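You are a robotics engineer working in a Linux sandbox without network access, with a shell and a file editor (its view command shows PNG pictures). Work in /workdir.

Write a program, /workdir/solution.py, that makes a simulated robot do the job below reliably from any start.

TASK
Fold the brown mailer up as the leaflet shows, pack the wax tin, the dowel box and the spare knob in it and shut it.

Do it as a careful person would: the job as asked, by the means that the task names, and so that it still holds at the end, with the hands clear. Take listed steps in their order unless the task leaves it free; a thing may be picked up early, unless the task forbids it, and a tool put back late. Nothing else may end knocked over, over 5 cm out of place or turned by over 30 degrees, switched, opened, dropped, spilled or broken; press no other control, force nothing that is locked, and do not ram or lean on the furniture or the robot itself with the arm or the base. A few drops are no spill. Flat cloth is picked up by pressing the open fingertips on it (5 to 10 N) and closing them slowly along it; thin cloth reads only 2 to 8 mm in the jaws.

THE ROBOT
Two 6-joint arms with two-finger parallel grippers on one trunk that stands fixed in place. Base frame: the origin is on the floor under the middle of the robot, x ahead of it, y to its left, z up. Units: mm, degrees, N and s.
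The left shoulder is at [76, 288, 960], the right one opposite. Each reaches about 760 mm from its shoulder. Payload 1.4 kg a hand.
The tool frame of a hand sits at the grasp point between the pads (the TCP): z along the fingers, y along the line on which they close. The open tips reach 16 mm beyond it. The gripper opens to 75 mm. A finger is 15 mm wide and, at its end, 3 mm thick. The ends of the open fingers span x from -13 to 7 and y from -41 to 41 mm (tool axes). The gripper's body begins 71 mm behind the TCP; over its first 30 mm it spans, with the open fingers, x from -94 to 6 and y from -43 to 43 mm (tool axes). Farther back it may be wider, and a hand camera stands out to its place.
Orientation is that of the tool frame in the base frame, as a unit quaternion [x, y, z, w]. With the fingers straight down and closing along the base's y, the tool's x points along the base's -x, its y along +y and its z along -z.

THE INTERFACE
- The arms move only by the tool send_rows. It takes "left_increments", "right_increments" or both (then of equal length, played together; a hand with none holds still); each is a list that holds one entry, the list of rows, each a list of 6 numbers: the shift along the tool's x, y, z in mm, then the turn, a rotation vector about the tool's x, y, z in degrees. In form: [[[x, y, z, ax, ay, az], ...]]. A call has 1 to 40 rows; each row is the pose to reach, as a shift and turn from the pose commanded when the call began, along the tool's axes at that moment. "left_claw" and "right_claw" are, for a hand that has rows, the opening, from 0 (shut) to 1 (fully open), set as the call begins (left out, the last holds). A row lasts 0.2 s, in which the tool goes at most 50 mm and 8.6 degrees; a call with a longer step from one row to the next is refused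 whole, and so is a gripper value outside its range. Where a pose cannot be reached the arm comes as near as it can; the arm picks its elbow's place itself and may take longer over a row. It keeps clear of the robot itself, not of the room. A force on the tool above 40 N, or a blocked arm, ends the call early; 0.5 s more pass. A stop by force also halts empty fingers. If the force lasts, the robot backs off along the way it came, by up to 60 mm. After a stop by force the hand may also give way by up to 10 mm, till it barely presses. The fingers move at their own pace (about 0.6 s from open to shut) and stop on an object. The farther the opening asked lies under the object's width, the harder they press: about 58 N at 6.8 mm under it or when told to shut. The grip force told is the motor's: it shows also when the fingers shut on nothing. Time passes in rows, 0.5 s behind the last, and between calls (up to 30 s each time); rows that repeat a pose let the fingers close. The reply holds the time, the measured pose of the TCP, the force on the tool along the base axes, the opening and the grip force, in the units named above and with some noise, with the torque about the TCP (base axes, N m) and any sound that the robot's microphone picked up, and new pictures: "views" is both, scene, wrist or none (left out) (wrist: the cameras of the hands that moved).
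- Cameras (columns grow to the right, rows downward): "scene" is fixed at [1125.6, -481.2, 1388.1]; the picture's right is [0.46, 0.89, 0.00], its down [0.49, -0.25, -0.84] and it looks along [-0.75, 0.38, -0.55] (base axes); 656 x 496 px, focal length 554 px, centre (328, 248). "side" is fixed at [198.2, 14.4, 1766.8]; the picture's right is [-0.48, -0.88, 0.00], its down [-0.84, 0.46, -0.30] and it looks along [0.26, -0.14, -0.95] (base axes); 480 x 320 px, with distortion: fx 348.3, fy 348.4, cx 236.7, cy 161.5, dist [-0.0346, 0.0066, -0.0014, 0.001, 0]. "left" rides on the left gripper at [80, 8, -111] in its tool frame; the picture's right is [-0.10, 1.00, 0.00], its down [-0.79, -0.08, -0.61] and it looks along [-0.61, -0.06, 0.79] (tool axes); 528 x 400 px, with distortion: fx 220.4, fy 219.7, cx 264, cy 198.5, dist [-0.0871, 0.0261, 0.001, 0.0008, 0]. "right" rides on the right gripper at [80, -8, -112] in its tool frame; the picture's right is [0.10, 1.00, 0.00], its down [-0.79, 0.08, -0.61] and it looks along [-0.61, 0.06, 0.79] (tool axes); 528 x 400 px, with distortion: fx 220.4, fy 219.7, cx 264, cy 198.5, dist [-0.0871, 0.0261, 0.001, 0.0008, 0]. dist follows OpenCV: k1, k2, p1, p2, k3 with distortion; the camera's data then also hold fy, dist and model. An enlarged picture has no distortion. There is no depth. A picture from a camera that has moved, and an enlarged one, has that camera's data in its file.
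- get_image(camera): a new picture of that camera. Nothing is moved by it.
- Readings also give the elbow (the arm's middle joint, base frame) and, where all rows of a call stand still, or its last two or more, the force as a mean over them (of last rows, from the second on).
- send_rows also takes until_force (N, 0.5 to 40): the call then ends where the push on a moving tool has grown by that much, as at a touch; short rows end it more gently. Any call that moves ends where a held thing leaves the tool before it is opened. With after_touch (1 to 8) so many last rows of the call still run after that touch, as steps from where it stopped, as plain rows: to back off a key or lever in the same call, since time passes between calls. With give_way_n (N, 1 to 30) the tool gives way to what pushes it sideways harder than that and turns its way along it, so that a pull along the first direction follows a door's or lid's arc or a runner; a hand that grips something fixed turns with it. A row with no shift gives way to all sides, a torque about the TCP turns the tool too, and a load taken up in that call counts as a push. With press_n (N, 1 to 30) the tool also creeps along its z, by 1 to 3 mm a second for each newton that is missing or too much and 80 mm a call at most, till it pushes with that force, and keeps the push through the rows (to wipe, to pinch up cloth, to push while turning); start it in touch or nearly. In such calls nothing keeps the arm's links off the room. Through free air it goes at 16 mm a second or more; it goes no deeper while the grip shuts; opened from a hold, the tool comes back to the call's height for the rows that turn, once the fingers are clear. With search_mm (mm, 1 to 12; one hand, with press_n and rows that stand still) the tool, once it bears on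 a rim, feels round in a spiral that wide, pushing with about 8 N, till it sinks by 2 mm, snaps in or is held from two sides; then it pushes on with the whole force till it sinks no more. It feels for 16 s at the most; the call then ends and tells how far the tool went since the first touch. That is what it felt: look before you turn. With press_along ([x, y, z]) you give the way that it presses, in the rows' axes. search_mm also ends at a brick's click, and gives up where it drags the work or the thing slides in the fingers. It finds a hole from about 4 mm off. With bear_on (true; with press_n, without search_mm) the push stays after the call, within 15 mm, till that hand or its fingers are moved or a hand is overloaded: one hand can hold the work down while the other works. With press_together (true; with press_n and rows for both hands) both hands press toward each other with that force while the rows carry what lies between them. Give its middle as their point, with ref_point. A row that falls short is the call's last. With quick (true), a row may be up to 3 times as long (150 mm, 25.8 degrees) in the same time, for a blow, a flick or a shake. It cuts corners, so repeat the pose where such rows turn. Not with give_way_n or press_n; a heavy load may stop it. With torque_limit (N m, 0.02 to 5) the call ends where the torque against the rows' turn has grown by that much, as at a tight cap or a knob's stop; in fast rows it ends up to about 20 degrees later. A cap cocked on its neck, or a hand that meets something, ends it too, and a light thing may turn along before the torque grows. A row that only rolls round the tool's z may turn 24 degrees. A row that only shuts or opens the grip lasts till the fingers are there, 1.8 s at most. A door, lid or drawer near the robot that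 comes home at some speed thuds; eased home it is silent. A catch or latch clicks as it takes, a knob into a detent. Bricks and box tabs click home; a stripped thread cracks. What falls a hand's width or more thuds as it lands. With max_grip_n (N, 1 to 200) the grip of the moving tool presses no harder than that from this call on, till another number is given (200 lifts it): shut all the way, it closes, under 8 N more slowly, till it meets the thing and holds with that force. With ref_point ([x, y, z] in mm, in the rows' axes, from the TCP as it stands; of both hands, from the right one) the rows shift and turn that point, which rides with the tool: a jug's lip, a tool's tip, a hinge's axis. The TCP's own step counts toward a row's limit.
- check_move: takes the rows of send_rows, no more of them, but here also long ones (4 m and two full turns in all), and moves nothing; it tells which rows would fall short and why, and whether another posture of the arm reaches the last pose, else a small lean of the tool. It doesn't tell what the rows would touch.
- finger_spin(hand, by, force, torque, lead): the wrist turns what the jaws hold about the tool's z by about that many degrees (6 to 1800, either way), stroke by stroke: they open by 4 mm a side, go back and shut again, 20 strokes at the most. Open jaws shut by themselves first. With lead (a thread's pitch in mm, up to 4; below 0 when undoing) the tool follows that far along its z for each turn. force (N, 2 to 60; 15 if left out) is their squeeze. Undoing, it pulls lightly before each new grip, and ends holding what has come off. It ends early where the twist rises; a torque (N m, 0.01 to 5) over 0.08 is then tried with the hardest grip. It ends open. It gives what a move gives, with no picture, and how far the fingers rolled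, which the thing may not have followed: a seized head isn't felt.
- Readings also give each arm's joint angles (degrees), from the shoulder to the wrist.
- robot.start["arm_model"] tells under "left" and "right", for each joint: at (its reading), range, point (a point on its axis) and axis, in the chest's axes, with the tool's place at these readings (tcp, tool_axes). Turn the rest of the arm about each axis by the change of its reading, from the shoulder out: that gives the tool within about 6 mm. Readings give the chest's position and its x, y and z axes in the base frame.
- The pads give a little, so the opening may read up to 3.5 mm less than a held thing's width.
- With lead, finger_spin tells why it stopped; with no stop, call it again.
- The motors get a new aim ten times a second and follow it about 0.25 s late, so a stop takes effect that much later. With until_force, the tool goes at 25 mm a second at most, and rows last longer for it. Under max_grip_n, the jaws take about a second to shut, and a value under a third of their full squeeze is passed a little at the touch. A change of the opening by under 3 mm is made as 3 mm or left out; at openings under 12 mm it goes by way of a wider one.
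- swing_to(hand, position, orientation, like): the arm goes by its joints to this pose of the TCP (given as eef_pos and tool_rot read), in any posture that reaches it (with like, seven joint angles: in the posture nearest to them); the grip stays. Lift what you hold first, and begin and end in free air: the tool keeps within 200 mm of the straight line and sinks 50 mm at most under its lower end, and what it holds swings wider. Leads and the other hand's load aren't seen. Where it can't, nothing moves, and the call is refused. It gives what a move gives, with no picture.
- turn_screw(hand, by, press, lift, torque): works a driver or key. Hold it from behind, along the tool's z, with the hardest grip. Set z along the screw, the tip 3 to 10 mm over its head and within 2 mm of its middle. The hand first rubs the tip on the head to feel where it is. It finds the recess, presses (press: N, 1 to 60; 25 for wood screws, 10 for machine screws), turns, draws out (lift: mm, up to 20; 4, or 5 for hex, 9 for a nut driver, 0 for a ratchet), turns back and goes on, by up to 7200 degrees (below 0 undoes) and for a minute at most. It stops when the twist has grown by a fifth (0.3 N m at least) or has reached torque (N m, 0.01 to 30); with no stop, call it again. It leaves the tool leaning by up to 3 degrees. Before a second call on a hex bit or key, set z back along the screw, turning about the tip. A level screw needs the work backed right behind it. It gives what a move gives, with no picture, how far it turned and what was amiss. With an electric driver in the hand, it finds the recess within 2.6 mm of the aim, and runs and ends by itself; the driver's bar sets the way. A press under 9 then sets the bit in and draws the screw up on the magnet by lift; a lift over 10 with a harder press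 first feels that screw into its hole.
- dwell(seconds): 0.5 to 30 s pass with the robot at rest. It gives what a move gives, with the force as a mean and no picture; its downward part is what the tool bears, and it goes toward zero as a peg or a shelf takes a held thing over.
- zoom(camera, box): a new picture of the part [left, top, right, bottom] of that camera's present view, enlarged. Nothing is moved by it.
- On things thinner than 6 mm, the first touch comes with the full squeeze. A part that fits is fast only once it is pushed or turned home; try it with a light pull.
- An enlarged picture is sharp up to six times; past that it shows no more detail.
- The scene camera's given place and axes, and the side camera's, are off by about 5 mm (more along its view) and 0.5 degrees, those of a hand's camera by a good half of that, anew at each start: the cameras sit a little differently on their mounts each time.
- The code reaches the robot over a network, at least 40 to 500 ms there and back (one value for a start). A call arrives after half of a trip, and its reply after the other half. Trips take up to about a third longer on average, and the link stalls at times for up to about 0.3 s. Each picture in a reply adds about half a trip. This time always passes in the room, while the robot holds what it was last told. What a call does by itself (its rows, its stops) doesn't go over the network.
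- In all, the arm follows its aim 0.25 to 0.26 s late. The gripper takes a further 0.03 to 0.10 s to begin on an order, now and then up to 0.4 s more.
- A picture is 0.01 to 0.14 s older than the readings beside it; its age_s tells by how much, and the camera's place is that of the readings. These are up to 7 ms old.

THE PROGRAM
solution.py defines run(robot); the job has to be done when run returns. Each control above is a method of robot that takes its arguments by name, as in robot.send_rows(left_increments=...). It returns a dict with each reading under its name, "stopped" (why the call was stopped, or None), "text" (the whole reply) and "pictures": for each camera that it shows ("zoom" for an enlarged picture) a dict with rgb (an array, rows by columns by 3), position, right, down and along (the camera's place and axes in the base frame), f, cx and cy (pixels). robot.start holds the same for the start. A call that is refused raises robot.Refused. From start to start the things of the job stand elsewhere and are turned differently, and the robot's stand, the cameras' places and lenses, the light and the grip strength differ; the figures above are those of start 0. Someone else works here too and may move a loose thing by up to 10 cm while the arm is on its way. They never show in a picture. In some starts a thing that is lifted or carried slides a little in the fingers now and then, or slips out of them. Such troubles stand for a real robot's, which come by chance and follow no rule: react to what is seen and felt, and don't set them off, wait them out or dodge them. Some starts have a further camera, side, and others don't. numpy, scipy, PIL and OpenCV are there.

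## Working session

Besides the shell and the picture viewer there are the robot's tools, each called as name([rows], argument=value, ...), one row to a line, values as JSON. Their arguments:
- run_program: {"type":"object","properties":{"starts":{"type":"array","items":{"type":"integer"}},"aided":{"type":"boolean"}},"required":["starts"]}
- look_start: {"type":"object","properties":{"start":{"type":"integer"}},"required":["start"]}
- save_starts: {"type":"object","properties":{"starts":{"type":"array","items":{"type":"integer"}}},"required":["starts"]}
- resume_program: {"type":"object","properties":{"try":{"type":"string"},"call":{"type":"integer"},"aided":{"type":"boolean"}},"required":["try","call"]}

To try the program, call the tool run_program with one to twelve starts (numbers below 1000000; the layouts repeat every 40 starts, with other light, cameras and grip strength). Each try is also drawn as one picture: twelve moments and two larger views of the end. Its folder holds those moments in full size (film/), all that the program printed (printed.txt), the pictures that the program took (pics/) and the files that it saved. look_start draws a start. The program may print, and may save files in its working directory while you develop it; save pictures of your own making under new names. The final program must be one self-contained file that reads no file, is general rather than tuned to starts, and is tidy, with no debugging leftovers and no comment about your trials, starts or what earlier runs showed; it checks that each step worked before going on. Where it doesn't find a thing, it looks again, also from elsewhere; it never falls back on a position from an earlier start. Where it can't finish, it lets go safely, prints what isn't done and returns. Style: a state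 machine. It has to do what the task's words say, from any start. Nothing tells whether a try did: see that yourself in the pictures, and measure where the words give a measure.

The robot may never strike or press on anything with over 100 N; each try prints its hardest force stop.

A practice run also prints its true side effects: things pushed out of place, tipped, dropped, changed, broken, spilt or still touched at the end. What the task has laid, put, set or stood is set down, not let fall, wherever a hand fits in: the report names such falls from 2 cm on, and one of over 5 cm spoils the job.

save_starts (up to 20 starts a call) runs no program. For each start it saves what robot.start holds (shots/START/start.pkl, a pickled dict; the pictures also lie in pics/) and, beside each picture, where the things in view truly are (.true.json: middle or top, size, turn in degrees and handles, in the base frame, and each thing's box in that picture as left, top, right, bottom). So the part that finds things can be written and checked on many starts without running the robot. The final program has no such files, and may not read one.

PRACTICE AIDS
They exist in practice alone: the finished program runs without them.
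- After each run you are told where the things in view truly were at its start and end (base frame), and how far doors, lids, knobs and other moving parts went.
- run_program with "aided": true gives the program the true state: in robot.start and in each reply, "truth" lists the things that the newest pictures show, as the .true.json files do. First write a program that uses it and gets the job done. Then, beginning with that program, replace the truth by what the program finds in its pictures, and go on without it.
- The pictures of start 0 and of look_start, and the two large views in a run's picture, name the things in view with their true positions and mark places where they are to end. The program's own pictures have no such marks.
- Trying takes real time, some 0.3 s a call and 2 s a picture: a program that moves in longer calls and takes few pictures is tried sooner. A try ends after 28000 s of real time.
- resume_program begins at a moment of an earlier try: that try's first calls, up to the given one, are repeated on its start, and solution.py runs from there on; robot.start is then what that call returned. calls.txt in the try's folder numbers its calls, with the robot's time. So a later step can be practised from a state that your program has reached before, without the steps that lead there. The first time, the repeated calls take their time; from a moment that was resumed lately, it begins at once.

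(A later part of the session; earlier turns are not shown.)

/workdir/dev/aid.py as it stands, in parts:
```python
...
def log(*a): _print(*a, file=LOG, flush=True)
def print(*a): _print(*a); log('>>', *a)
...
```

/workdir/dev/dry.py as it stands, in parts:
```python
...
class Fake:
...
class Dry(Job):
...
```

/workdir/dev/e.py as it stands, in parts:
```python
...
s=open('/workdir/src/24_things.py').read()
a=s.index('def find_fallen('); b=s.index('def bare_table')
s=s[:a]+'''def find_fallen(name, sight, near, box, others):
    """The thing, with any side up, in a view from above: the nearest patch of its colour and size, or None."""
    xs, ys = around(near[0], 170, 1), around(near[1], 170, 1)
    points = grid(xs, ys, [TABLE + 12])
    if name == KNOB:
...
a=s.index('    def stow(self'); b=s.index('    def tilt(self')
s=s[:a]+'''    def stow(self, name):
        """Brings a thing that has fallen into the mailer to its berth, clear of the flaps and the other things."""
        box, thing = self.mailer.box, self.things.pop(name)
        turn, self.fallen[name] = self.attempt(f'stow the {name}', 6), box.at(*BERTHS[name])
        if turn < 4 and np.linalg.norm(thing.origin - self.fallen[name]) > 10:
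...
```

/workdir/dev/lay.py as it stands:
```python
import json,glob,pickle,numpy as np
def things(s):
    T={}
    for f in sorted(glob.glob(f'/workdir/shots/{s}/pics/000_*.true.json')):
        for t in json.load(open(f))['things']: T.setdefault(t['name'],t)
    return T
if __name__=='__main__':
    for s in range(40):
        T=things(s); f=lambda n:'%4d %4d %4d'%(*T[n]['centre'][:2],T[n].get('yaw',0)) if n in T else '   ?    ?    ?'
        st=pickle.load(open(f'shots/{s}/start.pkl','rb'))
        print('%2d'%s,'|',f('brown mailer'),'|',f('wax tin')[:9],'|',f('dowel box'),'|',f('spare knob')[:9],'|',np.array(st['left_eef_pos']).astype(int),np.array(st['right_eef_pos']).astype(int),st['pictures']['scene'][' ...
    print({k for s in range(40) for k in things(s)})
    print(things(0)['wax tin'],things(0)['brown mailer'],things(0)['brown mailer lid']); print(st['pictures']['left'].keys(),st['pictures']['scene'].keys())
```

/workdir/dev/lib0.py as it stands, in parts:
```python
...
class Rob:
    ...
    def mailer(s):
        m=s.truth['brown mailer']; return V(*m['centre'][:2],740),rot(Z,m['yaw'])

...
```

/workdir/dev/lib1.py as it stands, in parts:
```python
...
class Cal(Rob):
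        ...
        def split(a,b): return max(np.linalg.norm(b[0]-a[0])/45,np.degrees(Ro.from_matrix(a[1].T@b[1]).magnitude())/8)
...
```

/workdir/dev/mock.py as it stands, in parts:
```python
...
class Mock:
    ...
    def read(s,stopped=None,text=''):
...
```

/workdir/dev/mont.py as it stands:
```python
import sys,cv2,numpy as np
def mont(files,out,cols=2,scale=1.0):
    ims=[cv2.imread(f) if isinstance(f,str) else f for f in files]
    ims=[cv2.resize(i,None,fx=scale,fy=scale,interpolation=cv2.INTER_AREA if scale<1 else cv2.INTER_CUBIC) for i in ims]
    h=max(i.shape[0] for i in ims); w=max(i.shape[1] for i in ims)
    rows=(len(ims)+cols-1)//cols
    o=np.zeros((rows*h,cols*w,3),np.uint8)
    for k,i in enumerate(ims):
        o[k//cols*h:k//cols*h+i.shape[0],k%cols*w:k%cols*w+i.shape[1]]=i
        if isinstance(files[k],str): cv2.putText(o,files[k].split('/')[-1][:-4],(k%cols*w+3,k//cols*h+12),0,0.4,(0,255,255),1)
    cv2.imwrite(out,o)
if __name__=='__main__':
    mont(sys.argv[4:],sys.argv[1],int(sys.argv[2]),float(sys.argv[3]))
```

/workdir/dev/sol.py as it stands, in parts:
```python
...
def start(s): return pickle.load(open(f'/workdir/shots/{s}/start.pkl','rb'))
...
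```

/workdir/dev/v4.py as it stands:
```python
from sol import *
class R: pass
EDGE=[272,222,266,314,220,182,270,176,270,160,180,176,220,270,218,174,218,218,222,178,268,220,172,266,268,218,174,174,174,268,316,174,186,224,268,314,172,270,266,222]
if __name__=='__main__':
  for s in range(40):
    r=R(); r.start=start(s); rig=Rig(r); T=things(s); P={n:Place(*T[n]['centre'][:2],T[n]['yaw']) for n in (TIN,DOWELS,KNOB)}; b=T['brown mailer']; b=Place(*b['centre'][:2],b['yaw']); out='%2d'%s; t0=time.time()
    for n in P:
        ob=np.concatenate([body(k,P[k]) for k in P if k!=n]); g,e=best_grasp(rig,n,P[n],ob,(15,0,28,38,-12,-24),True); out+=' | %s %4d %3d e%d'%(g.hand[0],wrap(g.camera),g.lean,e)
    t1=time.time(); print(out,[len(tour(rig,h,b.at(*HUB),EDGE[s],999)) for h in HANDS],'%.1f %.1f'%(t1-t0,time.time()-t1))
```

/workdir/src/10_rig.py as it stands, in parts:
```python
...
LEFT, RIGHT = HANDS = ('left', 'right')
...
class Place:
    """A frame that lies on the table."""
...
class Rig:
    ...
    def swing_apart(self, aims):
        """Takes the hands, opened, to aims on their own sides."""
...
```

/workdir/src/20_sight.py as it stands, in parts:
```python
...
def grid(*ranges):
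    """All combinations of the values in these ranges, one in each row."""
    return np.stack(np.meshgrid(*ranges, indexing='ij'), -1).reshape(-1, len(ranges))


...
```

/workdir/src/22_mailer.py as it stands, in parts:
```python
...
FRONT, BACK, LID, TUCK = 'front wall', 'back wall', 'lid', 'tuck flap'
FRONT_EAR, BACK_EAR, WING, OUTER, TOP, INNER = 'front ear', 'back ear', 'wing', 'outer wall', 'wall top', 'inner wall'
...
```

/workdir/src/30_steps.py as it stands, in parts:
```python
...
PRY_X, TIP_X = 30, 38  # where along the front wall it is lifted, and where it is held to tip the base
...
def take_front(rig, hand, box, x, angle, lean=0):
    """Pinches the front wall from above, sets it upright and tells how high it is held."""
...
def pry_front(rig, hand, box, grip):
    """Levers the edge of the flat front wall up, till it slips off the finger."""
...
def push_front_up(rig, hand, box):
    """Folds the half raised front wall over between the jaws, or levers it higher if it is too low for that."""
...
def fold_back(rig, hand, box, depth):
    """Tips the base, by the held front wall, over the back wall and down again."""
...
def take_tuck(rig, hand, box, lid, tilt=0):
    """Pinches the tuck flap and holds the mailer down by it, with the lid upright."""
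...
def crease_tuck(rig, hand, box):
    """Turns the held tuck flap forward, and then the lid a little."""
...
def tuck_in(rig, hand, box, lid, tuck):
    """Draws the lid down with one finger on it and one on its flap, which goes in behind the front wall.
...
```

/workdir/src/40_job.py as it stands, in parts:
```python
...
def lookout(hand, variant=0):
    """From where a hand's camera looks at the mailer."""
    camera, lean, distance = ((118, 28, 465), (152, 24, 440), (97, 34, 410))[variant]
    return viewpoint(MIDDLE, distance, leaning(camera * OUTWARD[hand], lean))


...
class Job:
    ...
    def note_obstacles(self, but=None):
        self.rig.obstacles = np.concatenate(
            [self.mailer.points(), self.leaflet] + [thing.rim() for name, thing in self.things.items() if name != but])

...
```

View /workdir/runs/092_start76/film.png

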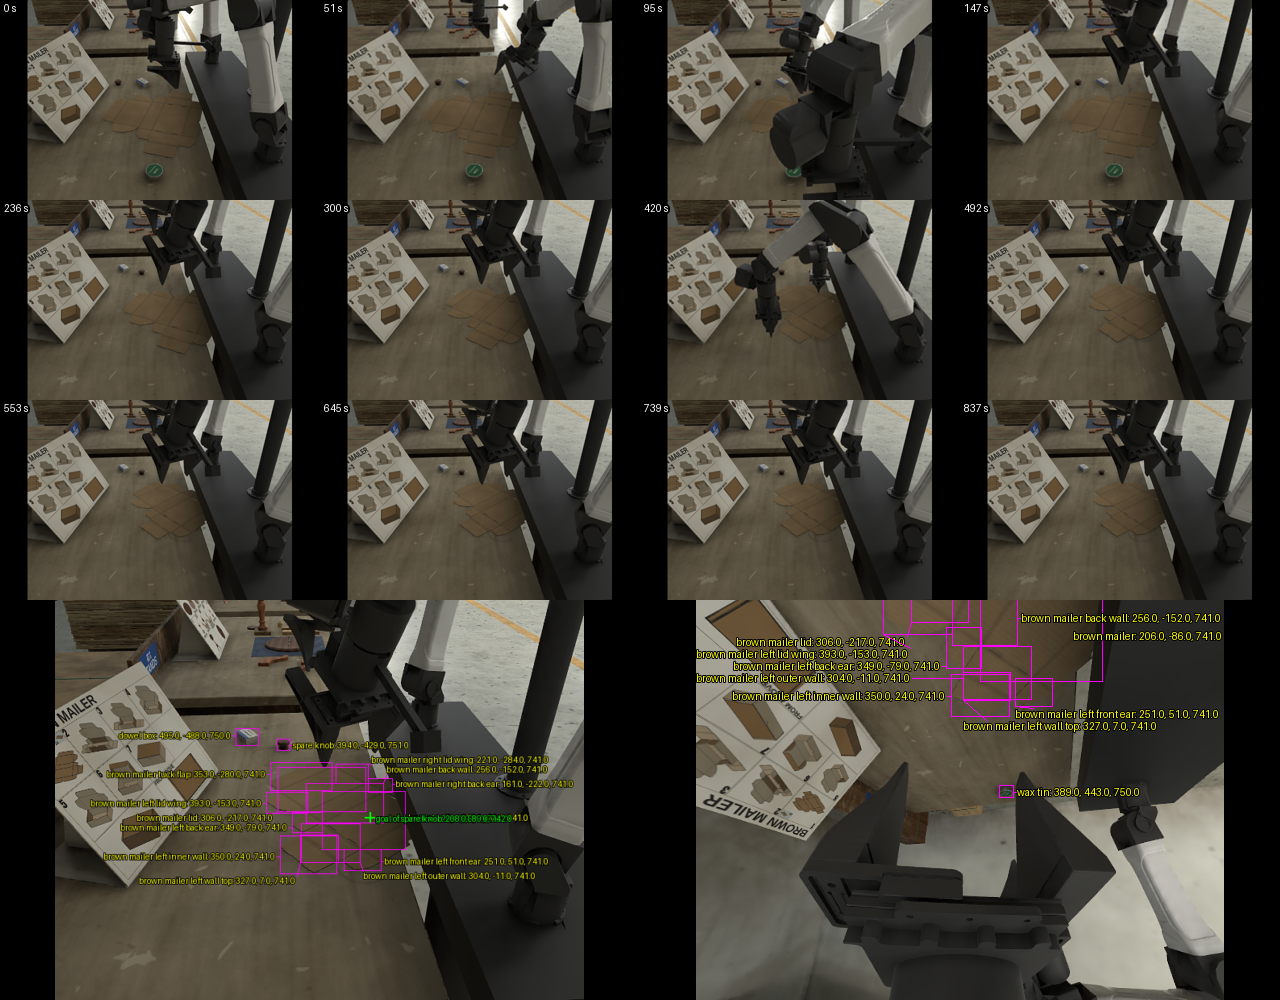

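```bash
cd /workdir/dev && cat > t17.py <<'EOF'
from sol import *
from v4 import EDGE
ims=[]
for n in range(40):
    p=start(n)['pictures']
    print(n,EDGE[n],np.round(p['scene']['position']),end=' | ')
print()
for n in (3,30,35,36,13,20):
    p=start(n)['pictures']['scene']; A=np.array([p['right'],p['down'],p['along']]).T
    pr=lambda P:(lambda r:p['f']*r[:,:2]/r[:,2:]+(p['cx'],p['cy']))((np.array(P,float)-p['position'])@A)
    im=cv2.resize(np.clip(p['rgb']*1.6,0,255).astype(np.uint8)[...,::-1],None,fx=2,fy=2,interpolation=cv2.INTER_CUBIC)
    for q in pr(grid((0,50,100),range(-300,301,100),[741])): cv2.circle(im,tuple((q*2).astype(int)),2,(0,0,255),-1)
    c=pr([(50,0,700)])[0]*2; ims.append(cv2.getRectSubPix(im,(420,460),tuple(map(float,c))))
cv2.imwrite('/tmp/a.png',np.vstack([np.hstack(ims[:3]),np.hstack(ims[3:])]))
rb=None
EOF
python t17.py
```

```text
0 272 [1126. -481. 1388.] | 1 222 [ 248.  845. 1396.] | 2 266 [ -31.  622. 1364.] | 3 314 [  12. 1273. 1800.] | 4 220 [ 935. -644. 1454.] | 5 182 [ -17. -826. 1401.] | 6 270 [ 379.  494. 1501.] | 7 176 [ 949. -304. 1479.] | 8 270 [ 373.  878. 1361.] | 9 160 [ 353.  828. 1465.] | 10 180 [1053.  -11. 1502.] | 11 176 [ 106.  591. 1458.] | 12 220 [1018. -124. 1517.] | 13 270 [ 962.  540. 1612.] | 14 218 [ 365.  731. 1397.] | 15 174 [  23.  762. 1814.] | 16 218 [ 286. -654. 1424.] | 17 218 [ -78.  823. 1652.] | 18 222 [ 934. -116. 1584.] | 19 178 [ 270.  625. 1391.] | 20 268 [ 280.  647. 1574.] | 21 220 [  -14. -1103.  1534.] | 22 172 [-444. -628. 2271.] | 23 266 [ 338. -647. 1508.] | 24 268 [ 331.  487. 1623.] | 25 218 [ 182.  548. 1549.] | 26 174 [ 931. -110. 1548.] | 27 174 [ 855. -108. 1652.] | 28 174 [ 219.  771. 1371.] | 29 268 [ 241.  723. 1427.] | 30 316 [ 355. -825. 1917.] | 31 174 [1121.  510. 1709.] | 32 186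 [ 792. -332. 1655.] | 33 224 [ 283.  836. 1488.] | 34 268 [ 311. -535. 1434.] | 35 314 [ 330.  646. 1350.] | 36 172 [ 171. 1004. 1534.] | 37 270 [ 292.  896. 1630.] | 38 266 [ 202. -825. 1691.] | 39 222 [ 915.  118. 1646.] | 
```

View /tmp/a.png

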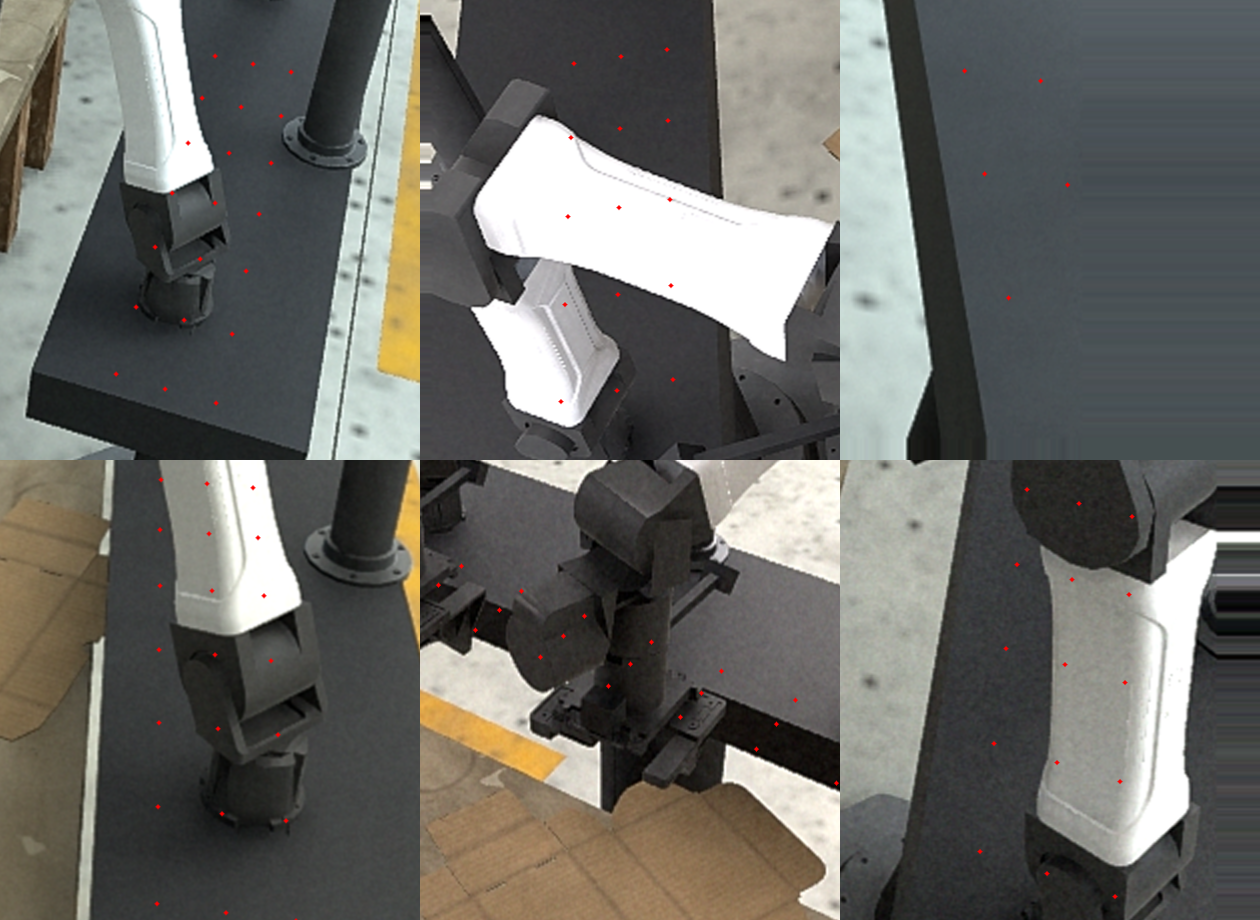

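```bash
cd /workdir/dev && cat > t17.py <<'EOF'
from sol import *
ims=[]
for n in (13,31,4,0,39,10):
    p=start(n)['pictures']['scene']; A=np.array([p['right'],p['down'],p['along']]).T
    pr=lambda P:(lambda r:p['f']*r[:,:2]/r[:,2:]+(p['cx'],p['cy']))((np.array(P,float)-p['position'])@A)
    im=cv2.resize(np.clip(255*(p['rgb']/255.)**.55,0,255).astype(np.uint8)[...,::-1],None,fx=3,fy=3,interpolation=cv2.INTER_CUBIC)
    for x,y,c in ((50,80,(0,0,255)),(50,-80,(0,0,255)),(-110,80,(255,0,0)),(-110,-80,(255,0,0))):
        for q in pr(grid([x],[y],range(400,801,25))): cv2.circle(im,tuple((q*3+1).astype(int)),1,c,-1)
    c=pr([(50,0,650)])[0]*3; ims.append(cv2.getRectSubPix(im,(400,380),tuple(map(float,c))))
cv2.imwrite('/tmp/a.png',np.vstack([np.hstack(ims[:3]),np.hstack(ims[3:])]))
EOF
python t17.py
```

```text
(no output)
```

View /tmp/a.png

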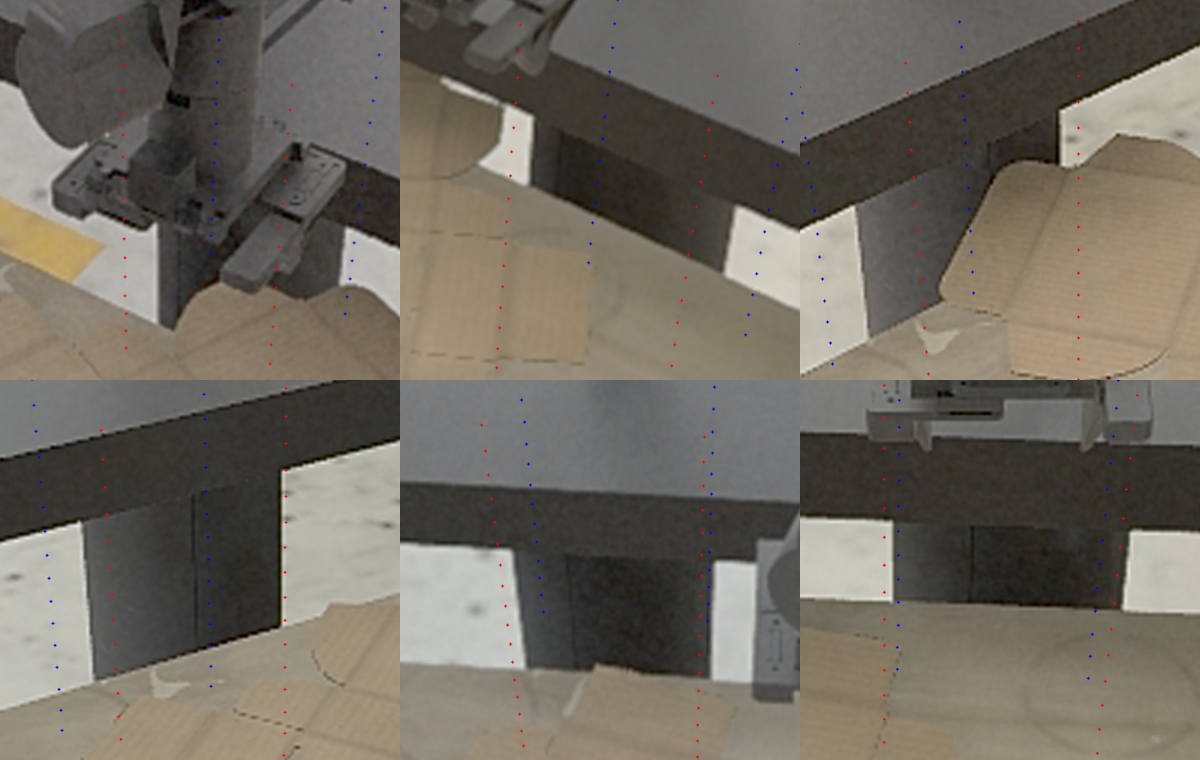

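```bash
cd /workdir/dev && grep -n "def points" -A8 ../src/22_mailer.py; cat > t18.py <<'EOF'
from dry import *
import dry
LIMS=[]
def trial(f):
    out=[]
    for x in (410,430,445,460,480,500):
      for y,yaw in ((110,100),(85,100),(135,93),(85,107)):
        rb=Fake(30,np.random.default_rng(0)); j=rb.job=Dry(rb); rig=j.rig; box=j.mailer.box=Place(x,y,yaw); j.note_obstacles(); j.leaflet=np.array([[2000,0,0.]])
        rig.swing_apart({h:lookout(h) for h in HANDS}); dry.LIM=99; rb.worst={}
        try: f(rb,rig,box); r=min((v,k) for k,v in rb.worst.items() if k[0].startswith('limit')); out.append('%.0f%s'%(r[0],r[1][0][-2:]))
        except Trouble as t: out.append('X%s'%re.findall(r'\d+',str(t))[-1])
      out.append('|')
    print(f.__name__,*out)
def pry(rb,rig,box): rb.held[LEFT]=55; pry_front(rig,LEFT,box,14)
def push(rb,rig,box): rb.held[LEFT]=55; push_front_up(rig,LEFT,box)
def take(rb,rig,box): take_front(rig,LEFT,box,TIP_X,55)
def back(rb,rig,box): take_front(rig,LEFT,box,TIP_X,55); rb.worst={}; fold_back(rig,LEFT,box,28)
for f in (pry,push,take,back): trial(f)
EOF
time timeout 550 python t18.py
```

```text
96:    def points(self):
97-        """Points along the panels' edges and on their faces."""
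98-        axes, origins = self.frames()
99-        points, owners = np.r_[BLANK.points, BLANK.points - 25 * BLANK.outward], np.tile(BLANK.owners, 2)
100-        keep = np.r_[np.ones(len(BLANK.owners), bool), (BLANK.panel_at(points) == owners)[len(BLANK.owners):]]
101-        return (origins[owners] + np.einsum('nij,nj->ni', axes[owners], points))[keep]
102-
103-    @staticmethod
104-    def cast(frames, eye, rays):
pry 19j3 17j3 20j3 18j3 | 14j3 11j3 16j3 13j3 | 9j3 X847 11j3 5j2 | X847 X847 1j2 X847 | X847 X863 X847 X847 | X862 X861 X863 X862 |
push 22j3 20j3 22j3 21j3 | 18j3 15j3 20j3 16j3 | 14j3 7j2 16j3 9j2 | 4j2 X847 10j2 X847 | X847 X847 X847 X847 | X863 X862 X847 X862 |
take 21j3 18j3 21j3 20j3 | 16j3 14j3 18j3 15j3 | 12j3 8j3 14j3 10j3 | 5j2 X861 9j3 X861 | X861 X861 X861 X861 | X876 X875 X876 X875 |
back 9j5 1j5 15j2 X860 | 10j5 2j5 19j2 X860 | 10j5 3j5 19j3 X860 | 10j5 X861 17j3 X861 | X861 X861 X861 X861 | X876 X875 X876 X875 |
real	1m2.706s
user	1m0.873s
sys	0m0.150s
```

```bash
cd /workdir && cat > dev/st1.py <<'EOF'
import glob,re,sys
for d in sorted(glob.glob('/workdir/runs/0[6-9]*_start*')):
    try: L=open(d+'/log.txt').read().split('\n')
    except: continue
    last=None; seq=[]; edge=''
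    for l in L:
        m=re.match(r'LOOK \d+ n\d+ t\d+ q\S+ (\S+)',l)
        if m: last=m[1]
        if l.startswith('cal edge'): edge=l.split()[2]
        m=re.match(r'STATE (\w+)',l)
        if m and m[1] in('align','raise_front'): seq.append((m[1],last))
    a=[s for s in seq if s[0]=='align']; r=[s for s in seq if s[0]=='raise_front']
    if r and edge: print(d[14:],edge,len(a),a[-1][1] if a else '','->',*[x[1] for x in r][:5])
EOF
python dev/st1.py | tail -42
```

```text
060_start12 222.0 3 394,104,100.6 -> 349,93,100.6 348,91,100.9
060_start22 172.0 11 390,102,105.5 -> 373,91,104.9 356,81,104.6 347,75,104.5
060_start3 314.0 4 436,107,100.8 -> 397,99,100.6 392,95,101.4
060_start6 274.0 5 405,104,100.9 -> 358,85,99.5 348,81,99.0
068_start12 222.0 3 394,106,102.2 -> 370,102,102.1 356,99,101.8 347,96,102.3
068_start3 314.0 4 440,106,100.3 -> 401,97,100.1 397,94,100.3
068_start6 274.0 4 408,96,106.1 -> 356,71,104.9 349,63,105.3
073_start41 224.0 4 415,119,99.1 -> 391,112,98.4 351,101,98.8 344,98,99.2
073_start44 212.0 1 396,90,103.9 -> 348,76,105.2 338,70,105.0 338,69,104.9
073_start47 170.0 4 396,101,104.5 -> 373,91,104.1 359,86,104.2
073_start48 268.0 2 424,101,100.6 -> 377,91,101.6 349,81,101.9 342,76,102.3
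073_start50 170.0 3 402,117,98.4 -> 375,112,98.2 337,103,98.2 336,101,98.7
073_start51 176.0 4 404,107,103.1 -> 348,86,101.0 348,83,100.7
073_start53 270.0 7 388,106,93.6 -> 351,98,93.5 353,96,93.8 350,94,93.6
080_start54 220.0 1 406,104,95.0 -> 364,98,95.4 348,95,95.3 347,95,95.5
080_start55 182.0 5 403,108,102.4 -> 360,90,102.8 354,83,103.4
080_start56 214.0 2 394,108,105.8 -> 345,90,104.5 338,87,104.3 338,85,104.2
080_start58 226.0 2 415,104,100.4 -> 381,89,99.7 362,82,99.5 354,79,99.9
080_start59 124.0 7 397,108,96.4 -> 349,102,96.9 339,99,97.1
081_start45 170.0 2 401,107,99.4 -> 369,100,97.8 352,96,96.4 347,95,96.3 348,93,96.2 347,92,96.0
081_start56 214.0 2 411,112,102.1 -> 369,101,98.9 349,96,97.1 339,93,96.9 340,91,96.5 341,90,96.2
081_start57 216.0 4 412,110,102.5 -> 393,105,102.6 381,102,102.6 370,99,102.6 359,95,102.5 347,91,102.7
081_start58 228.0 2 416,102,100.4 -> 379,87,98.9 368,83,98.5 361,79,98.2 356,76,98.0 356,74,97.7
081_start59 124.0 6 397,107,95.6 -> 334,104,96.1
081_start61 220.0 5 420,112,102.7 -> 399,108,102.4 396,107,102.2 378,101,102.3 368,97,102.3 368,97,102.3
081_start63 280.0 2 427,111,98.0 -> 415,106,97.7 405,102,97.5 396,99,97.3 386,95,97.0 378,92,96.5
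081_start64 268.0 3 429,107,101.8 -> 408,103,101.5 388,99,101.8 376,95,102.0 363,92,102.1 351,88,102.1
084_start57 216.0 4 407,110,102.8 -> 404,110,102.9 400,109,102.9 384,106,102.7 364,101,102.7 358,99,102.6
084_start61 220.0 4 416,102,103.7 -> 414,102,103.7 408,99,104.3 392,96,103.5 380,92,103.6 367,87,104.0
084_start63 280.0 2 430,113,96.5 -> 425,111,96.8 405,109,96.8 399,104,96.7
084_start65 228.0 3 425,122,97.2 -> 423,121,97.1 407,118,96.6 387,115,95.6 382,113,95.6
084_start66 174.0 5 401,105,100.7 -> 397,103,101.0 380,99,100.3 359,91,99.5 352,87,99.5
084_start67 130.0 7 401,106,102.9 -> 402,105,102.8 402,104,102.7 401,103,102.6 381,97,102.2 377,94,101.4
084_start68 164.0 2 388,114,103.1 -> 381,113,103.2 363,110,103.1 341,104,102.4 334,101,102.9
084_start69 274.0 2 411,106,99.7 -> 407,105,99.7 387,99,99.2 384,96,99.5
092_start74 264.0 1 427,111,104.9 -> 421,110,105.5 404,106,105.4 403,104,105.4
092_start77 268.0 6 426,115,104.4 -> 427,116,104.4 424,115,104.6 410,113,104.6 396,108,104.9 389,105,104.6
092_start78 272.0 2 407,104,100.6 -> 406,102,100.6 405,99,100.5 405,99,100.5 385,94,99.3 365,89,98.8
092_start79 224.0 3 424,123,98.3 -> 424,122,98.0 417,119,97.9 403,115,97.6 382,110,96.7 374,106,97.0
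092_start80 260.0 2 417,109,99.1 -> 415,110,99.2 400,109,98.6 400,105,98.4
```

```bash
cd /workdir && for s in 74 77 78 79 80; do echo "## $s"; grep -E '^>>|text|STATE (sides)' runs/092_start$s/log.txt | cut -c1-170; done
```

```text
## 74
   text 316 stopped in row 2 (left hand): the force on the tool passed its limit at 40 N (the readings are from after the stop); the commanded pose is now the mea
STATE sides 288..334 t618 real963
   text 357  heard: click, click
STATE sides 334..376 t683 real1081
   text 391  heard: click, click
STATE sides 376..403 t727 real1167
>> The mailer is folded, packed and shut.
## 77
STATE sides 378..421 t765 real1142
   text 444  heard: click, click
STATE sides 421..463 t827 real1257
STATE sides 463..492 t873 real1346
   text 501  heard: click, click
   text 502 stopped in row 6 (left hand): the held thing left the tool; the commanded pose is now the measured one
STATE sides 492..523 t924 real1435
   text 661 stopped in row 4 (right hand): the held thing left the tool; the commanded pose is now the measured one
>> The mailer is folded, packed and shut.
## 78
   text 188 stopped in row 2 (left hand): the force on the tool passed its limit at 40 N (the readings are from after the stop); the commanded pose is now the mea
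   text 376  heard: click, click
STATE sides 347..388 t819 real1147
   text 403  heard: click, click
STATE sides 388..415 t870 real1232
   text 553 stopped in row 4 (right hand): the held thing left the tool; the commanded pose is now the measured one
>> The mailer is folded, packed and shut.
## 79
   text 188 stopped in row 2 (left hand): the force on the tool passed its limit at 40 N (the readings are from after the stop); the commanded pose is now the mea
   text 378  heard: click, click
STATE sides 347..390 t662 real1044
   text 406  heard: click, click
STATE sides 390..418 t705 real1116
>> The mailer is folded, packed and shut.
## 80
STATE sides 308..351 t645 real1000
   text 374  heard: click, click
STATE sides 351..393 t710 real1115
   text 409  heard: click, click
STATE sides 393..421 t756 real1193
   text 559 stopped in row 4 (right hand): the held thing left the tool; the commanded pose is now the measured one
>> The mailer is folded, packed and shut.
```

```bash
cd /workdir && cat > dev/st2.py <<'EOF'
import glob,re,sys
for d in sorted(glob.glob('/workdir/runs/0[89]*_start*')):
    try: L=open(d+'/log.txt').read().split('\n')
    except: continue
    last=None; seq=[]
    for l in L:
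        m=re.match(r'LOOK \d+ n\d+ t\d+ q\S+ (\S+)',l)
        if m: last=m[1]
        m=re.match(r'STATE (\w+)',l)
        if m and m[1] in('turn','square_front','ears','sides','pack','wings','tuck','shut'): seq.append((m[1],last))
    D=dict(seq)
    if 'shut' in D and 'ears' in D: print(d[14:],*['%s:%s'%(k[:2],v) for k,v in D.items()],Counter(s[0] for s in seq)['wings'] if 0 else '')
EOF
python dev/st2.py | tail -20; cd dev; cat > t19.py <<'EOF'
from dry import *
import dry
def trial(f):
    print(f.__name__)
    for x in (360,370,380,390,400,410):
      out=[]
      for y,yaw in ((0,-90),(-15,-90),(15,-90),(0,-97),(0,-83),(-12,-96),(12,-84)):
        rb=Fake(30,np.random.default_rng(0)); j=rb.job=Dry(rb); rig=j.rig; box=j.mailer.box=Place(x,y,yaw); j.leaflet=np.array([[2000,0,0.]])
        for k in (FRONT,BACK): j.mailer[k]=89
        for s_ in (1,-1):
            for k,v in ((FRONT_EAR,90),(BACK_EAR,90),(OUTER,90),(TOP,88),(INNER,92),(WING,95)): j.mailer[k,s_]=v
        j.mailer[TUCK]=66 if f is tuckin else 0; j.note_obstacles()
        rig.swing_apart({h:lookout(h) for h in HANDS}); dry.LIM=99; rb.worst={}
        try:
            f(rb,rig,box); r=min((v,k) for k,v in rb.worst.items() if k[0].startswith('limit')); b=min([v for k,v in rb.worst.items() if k[0].startswith('beam')],default=9)
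            out.append('%3.0f%s b%-3.0f'%(r[0],r[1][0][6]+r[1][0][-1],b))
        except Trouble as t: out.append('X%-9s'%re.findall(r'\d+',str(t))[-1])
      print(x,*out)
def tuckin(rb,rig,box): tuck_in(rig,RIGHT,box,-3,66)
def crease(rb,rig,box): take_tuck(rig,RIGHT,box,0); crease_tuck(rig,RIGHT,box)
for f in (tuckin,crease): trial(f)
EOF
time timeout 550 python t19.py
```

```text
080_start54 tu:403,2,-88.8 sq:402,2,-89.1 ea:405,3,-89.2 si:408,10,-91.1 pa:389,2,-89.8 wi:391,2,-89.9 tu:391,1,-89.6 sh:372,-1,-95.8 
080_start55 tu:403,4,-90.3 sq:403,5,-90.9 ea:408,-1,-91.1 si:414,5,-92.2 pa:388,1,-90.0 wi:390,-0,-89.8 tu:393,-0,-89.2 sh:372,-2,-97.5 
081_start56 tu:402,1,-90.3 sq:400,1,-90.4 ea:403,2,-90.2 si:405,11,-92.5 pa:405,10,-92.5 wi:406,9,-92.4 tu:406,9,-92.3 sh:369,-3,-95.7 
081_start58 tu:400,5,-90.2 sq:400,5,-90.6 ea:401,2,-90.8 si:405,7,-94.6 pa:405,8,-94.6 wi:404,10,-94.2 tu:403,9,-94.1 sh:382,8,-99.6 
081_start59 tu:401,4,-90.3 sq:399,4,-90.6 ea:405,4,-90.4 si:410,13,-90.4 pa:390,1,-89.4 wi:392,0,-89.1 tu:394,-0,-88.9 sh:379,-3,-95.4 
081_start64 tu:400,-0,-90.3 sq:399,1,-90.3 ea:403,3,-89.4 si:407,13,-92.6 pa:407,12,-92.6 wi:409,12,-92.2 tu:409,12,-91.9 sh:369,-1,-96.0 
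084_start57 tu:401,1,-89.9 sq:401,1,-90.4 ea:405,1,-90.3 si:411,9,-93.1 pa:389,1,-90.1 wi:390,0,-90.1 tu:393,0,-89.8 sh:373,-6,-97.1 
084_start61 tu:401,4,-90.9 sq:400,3,-91.1 ea:405,2,-90.9 si:409,12,-93.0 pa:389,1,-90.2 wi:391,2,-90.4 tu:392,2,-90.5 sh:379,-3,-95.8 
084_start63 tu:399,3,-90.8 sq:398,3,-91.1 ea:399,4,-91.4 si:408,16,-91.3 pa:388,0,-90.4 wi:392,1,-90.8 tu:390,-0,-90.6 sh:367,-2,-98.5 
084_start65 tu:403,2,-90.4 sq:402,2,-90.6 ea:404,3,-90.2 si:409,10,-93.6 pa:387,1,-89.9 wi:389,3,-90.0 tu:390,3,-89.9 sh:369,2,-96.8 
084_start66 tu:403,1,-90.4 sq:402,2,-90.8 ea:406,4,-90.5 si:409,11,-94.9 pa:387,-2,-89.9 wi:386,-3,-90.0 tu:387,-4,-89.6 sh:368,-9,-95.8 
084_start67 tu:403,2,-90.3 sq:407,2,-91.6 ea:408,2,-91.7 si:414,8,-95.4 pa:389,1,-89.9 wi:391,1,-90.1 tu:393,1,-89.8 sh:379,-2,-94.7 
084_start69 tu:401,1,-89.7 sq:400,2,-90.0 ea:402,3,-89.2 si:408,15,-91.7 pa:389,2,-89.7 wi:390,4,-89.5 tu:389,3,-89.1 sh:366,-1,-96.2 
092_start74 tu:402,6,-90.3 sq:405,7,-91.4 ea:409,7,-91.1 si:413,19,-91.3 pa:413,18,-91.2 wi:392,3,-89.6 tu:391,0,-89.7 sh:370,-1,-97.2 
092_start77 tu:401,2,-89.9 sq:400,3,-90.2 ea:409,4,-90.4 si:417,23,-93.9 pa:388,0,-90.5 wi:392,-0,-90.7 tu:395,-0,-90.7 sh:377,-4,-99.0 
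092_start78 tu:402,3,-90.5 sq:400,3,-90.7 ea:402,1,-90.8 si:409,12,-93.2 pa:409,12,-93.1 wi:383,1,-90.3 tu:383,0,-90.2 sh:369,-5,-95.7 
092_start79 tu:401,2,-90.2 sq:399,2,-90.4 ea:401,1,-90.3 si:404,15,-92.0 pa:404,15,-92.0 wi:404,14,-91.8 tu:405,13,-91.6 sh:372,-5,-96.0 
092_start80 tu:402,3,-91.0 sq:404,2,-91.8 ea:406,2,-92.2 si:410,17,-92.8 pa:411,16,-92.8 wi:388,1,-90.4 tu:388,-1,-89.9 sh:373,-5,-94.9 
tuckin
360  21r3 b9    19r3 b9    22l3 b9    22l3 b9    13r3 b9    22l3 b9    15r3 b9  
370  20r3 b9    18r3 b9    21r3 b9    22l3 b9    11r3 b9    22l3 b9    13r3 b9  
380  19r3 b9    17r3 b9    20r3 b9    21l3 b9     9r3 b9    22l3 b9    12r3 b9  
390  17r3 b9    16r3 b9    18r3 b9    21l3 b9     7r3 b9    21l3 b9    10r3 b9  
400  16r3 b9    14r3 b9    17r3 b9    16l2 b9     5r3 b9    19l2 b9     7r3 b9  
410  14r3 b9    13r3 b9    15r3 b9     7l2 b9     2r3 b9    10l2 b9     5r3 b9  
crease
360   4r2 b9     3r2 b9     6r2 b9     2r2 b9     8r2 b9     1r2 b9     9r2 b9  
370   6r2 b9     5r2 b9     7r2 b9     3r2 b9    10r2 b9     3r2 b9    10r2 b9  
380   8r2 b9     7r2 b9     9r2 b9     5r2 b9    12r2 b9     4r2 b9    12r2 b9  
390  10r2 b9     9r2 b9    11r2 b9     7r2 b9    14r2 b9     6r2 b9    14r2 b9  
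400  12r2 b9    11r2 b9    13r2 b9     8r2 b9    17r2 b9     8r2 b9    16r2 b9  
410  14r2 b9    13r2 b9    15r2 b9    10r2 b9    18r3 b9    10r2 b9    19r2 b9  
real	1m12.209s
user	1m11.875s
sys	0m0.167s
```

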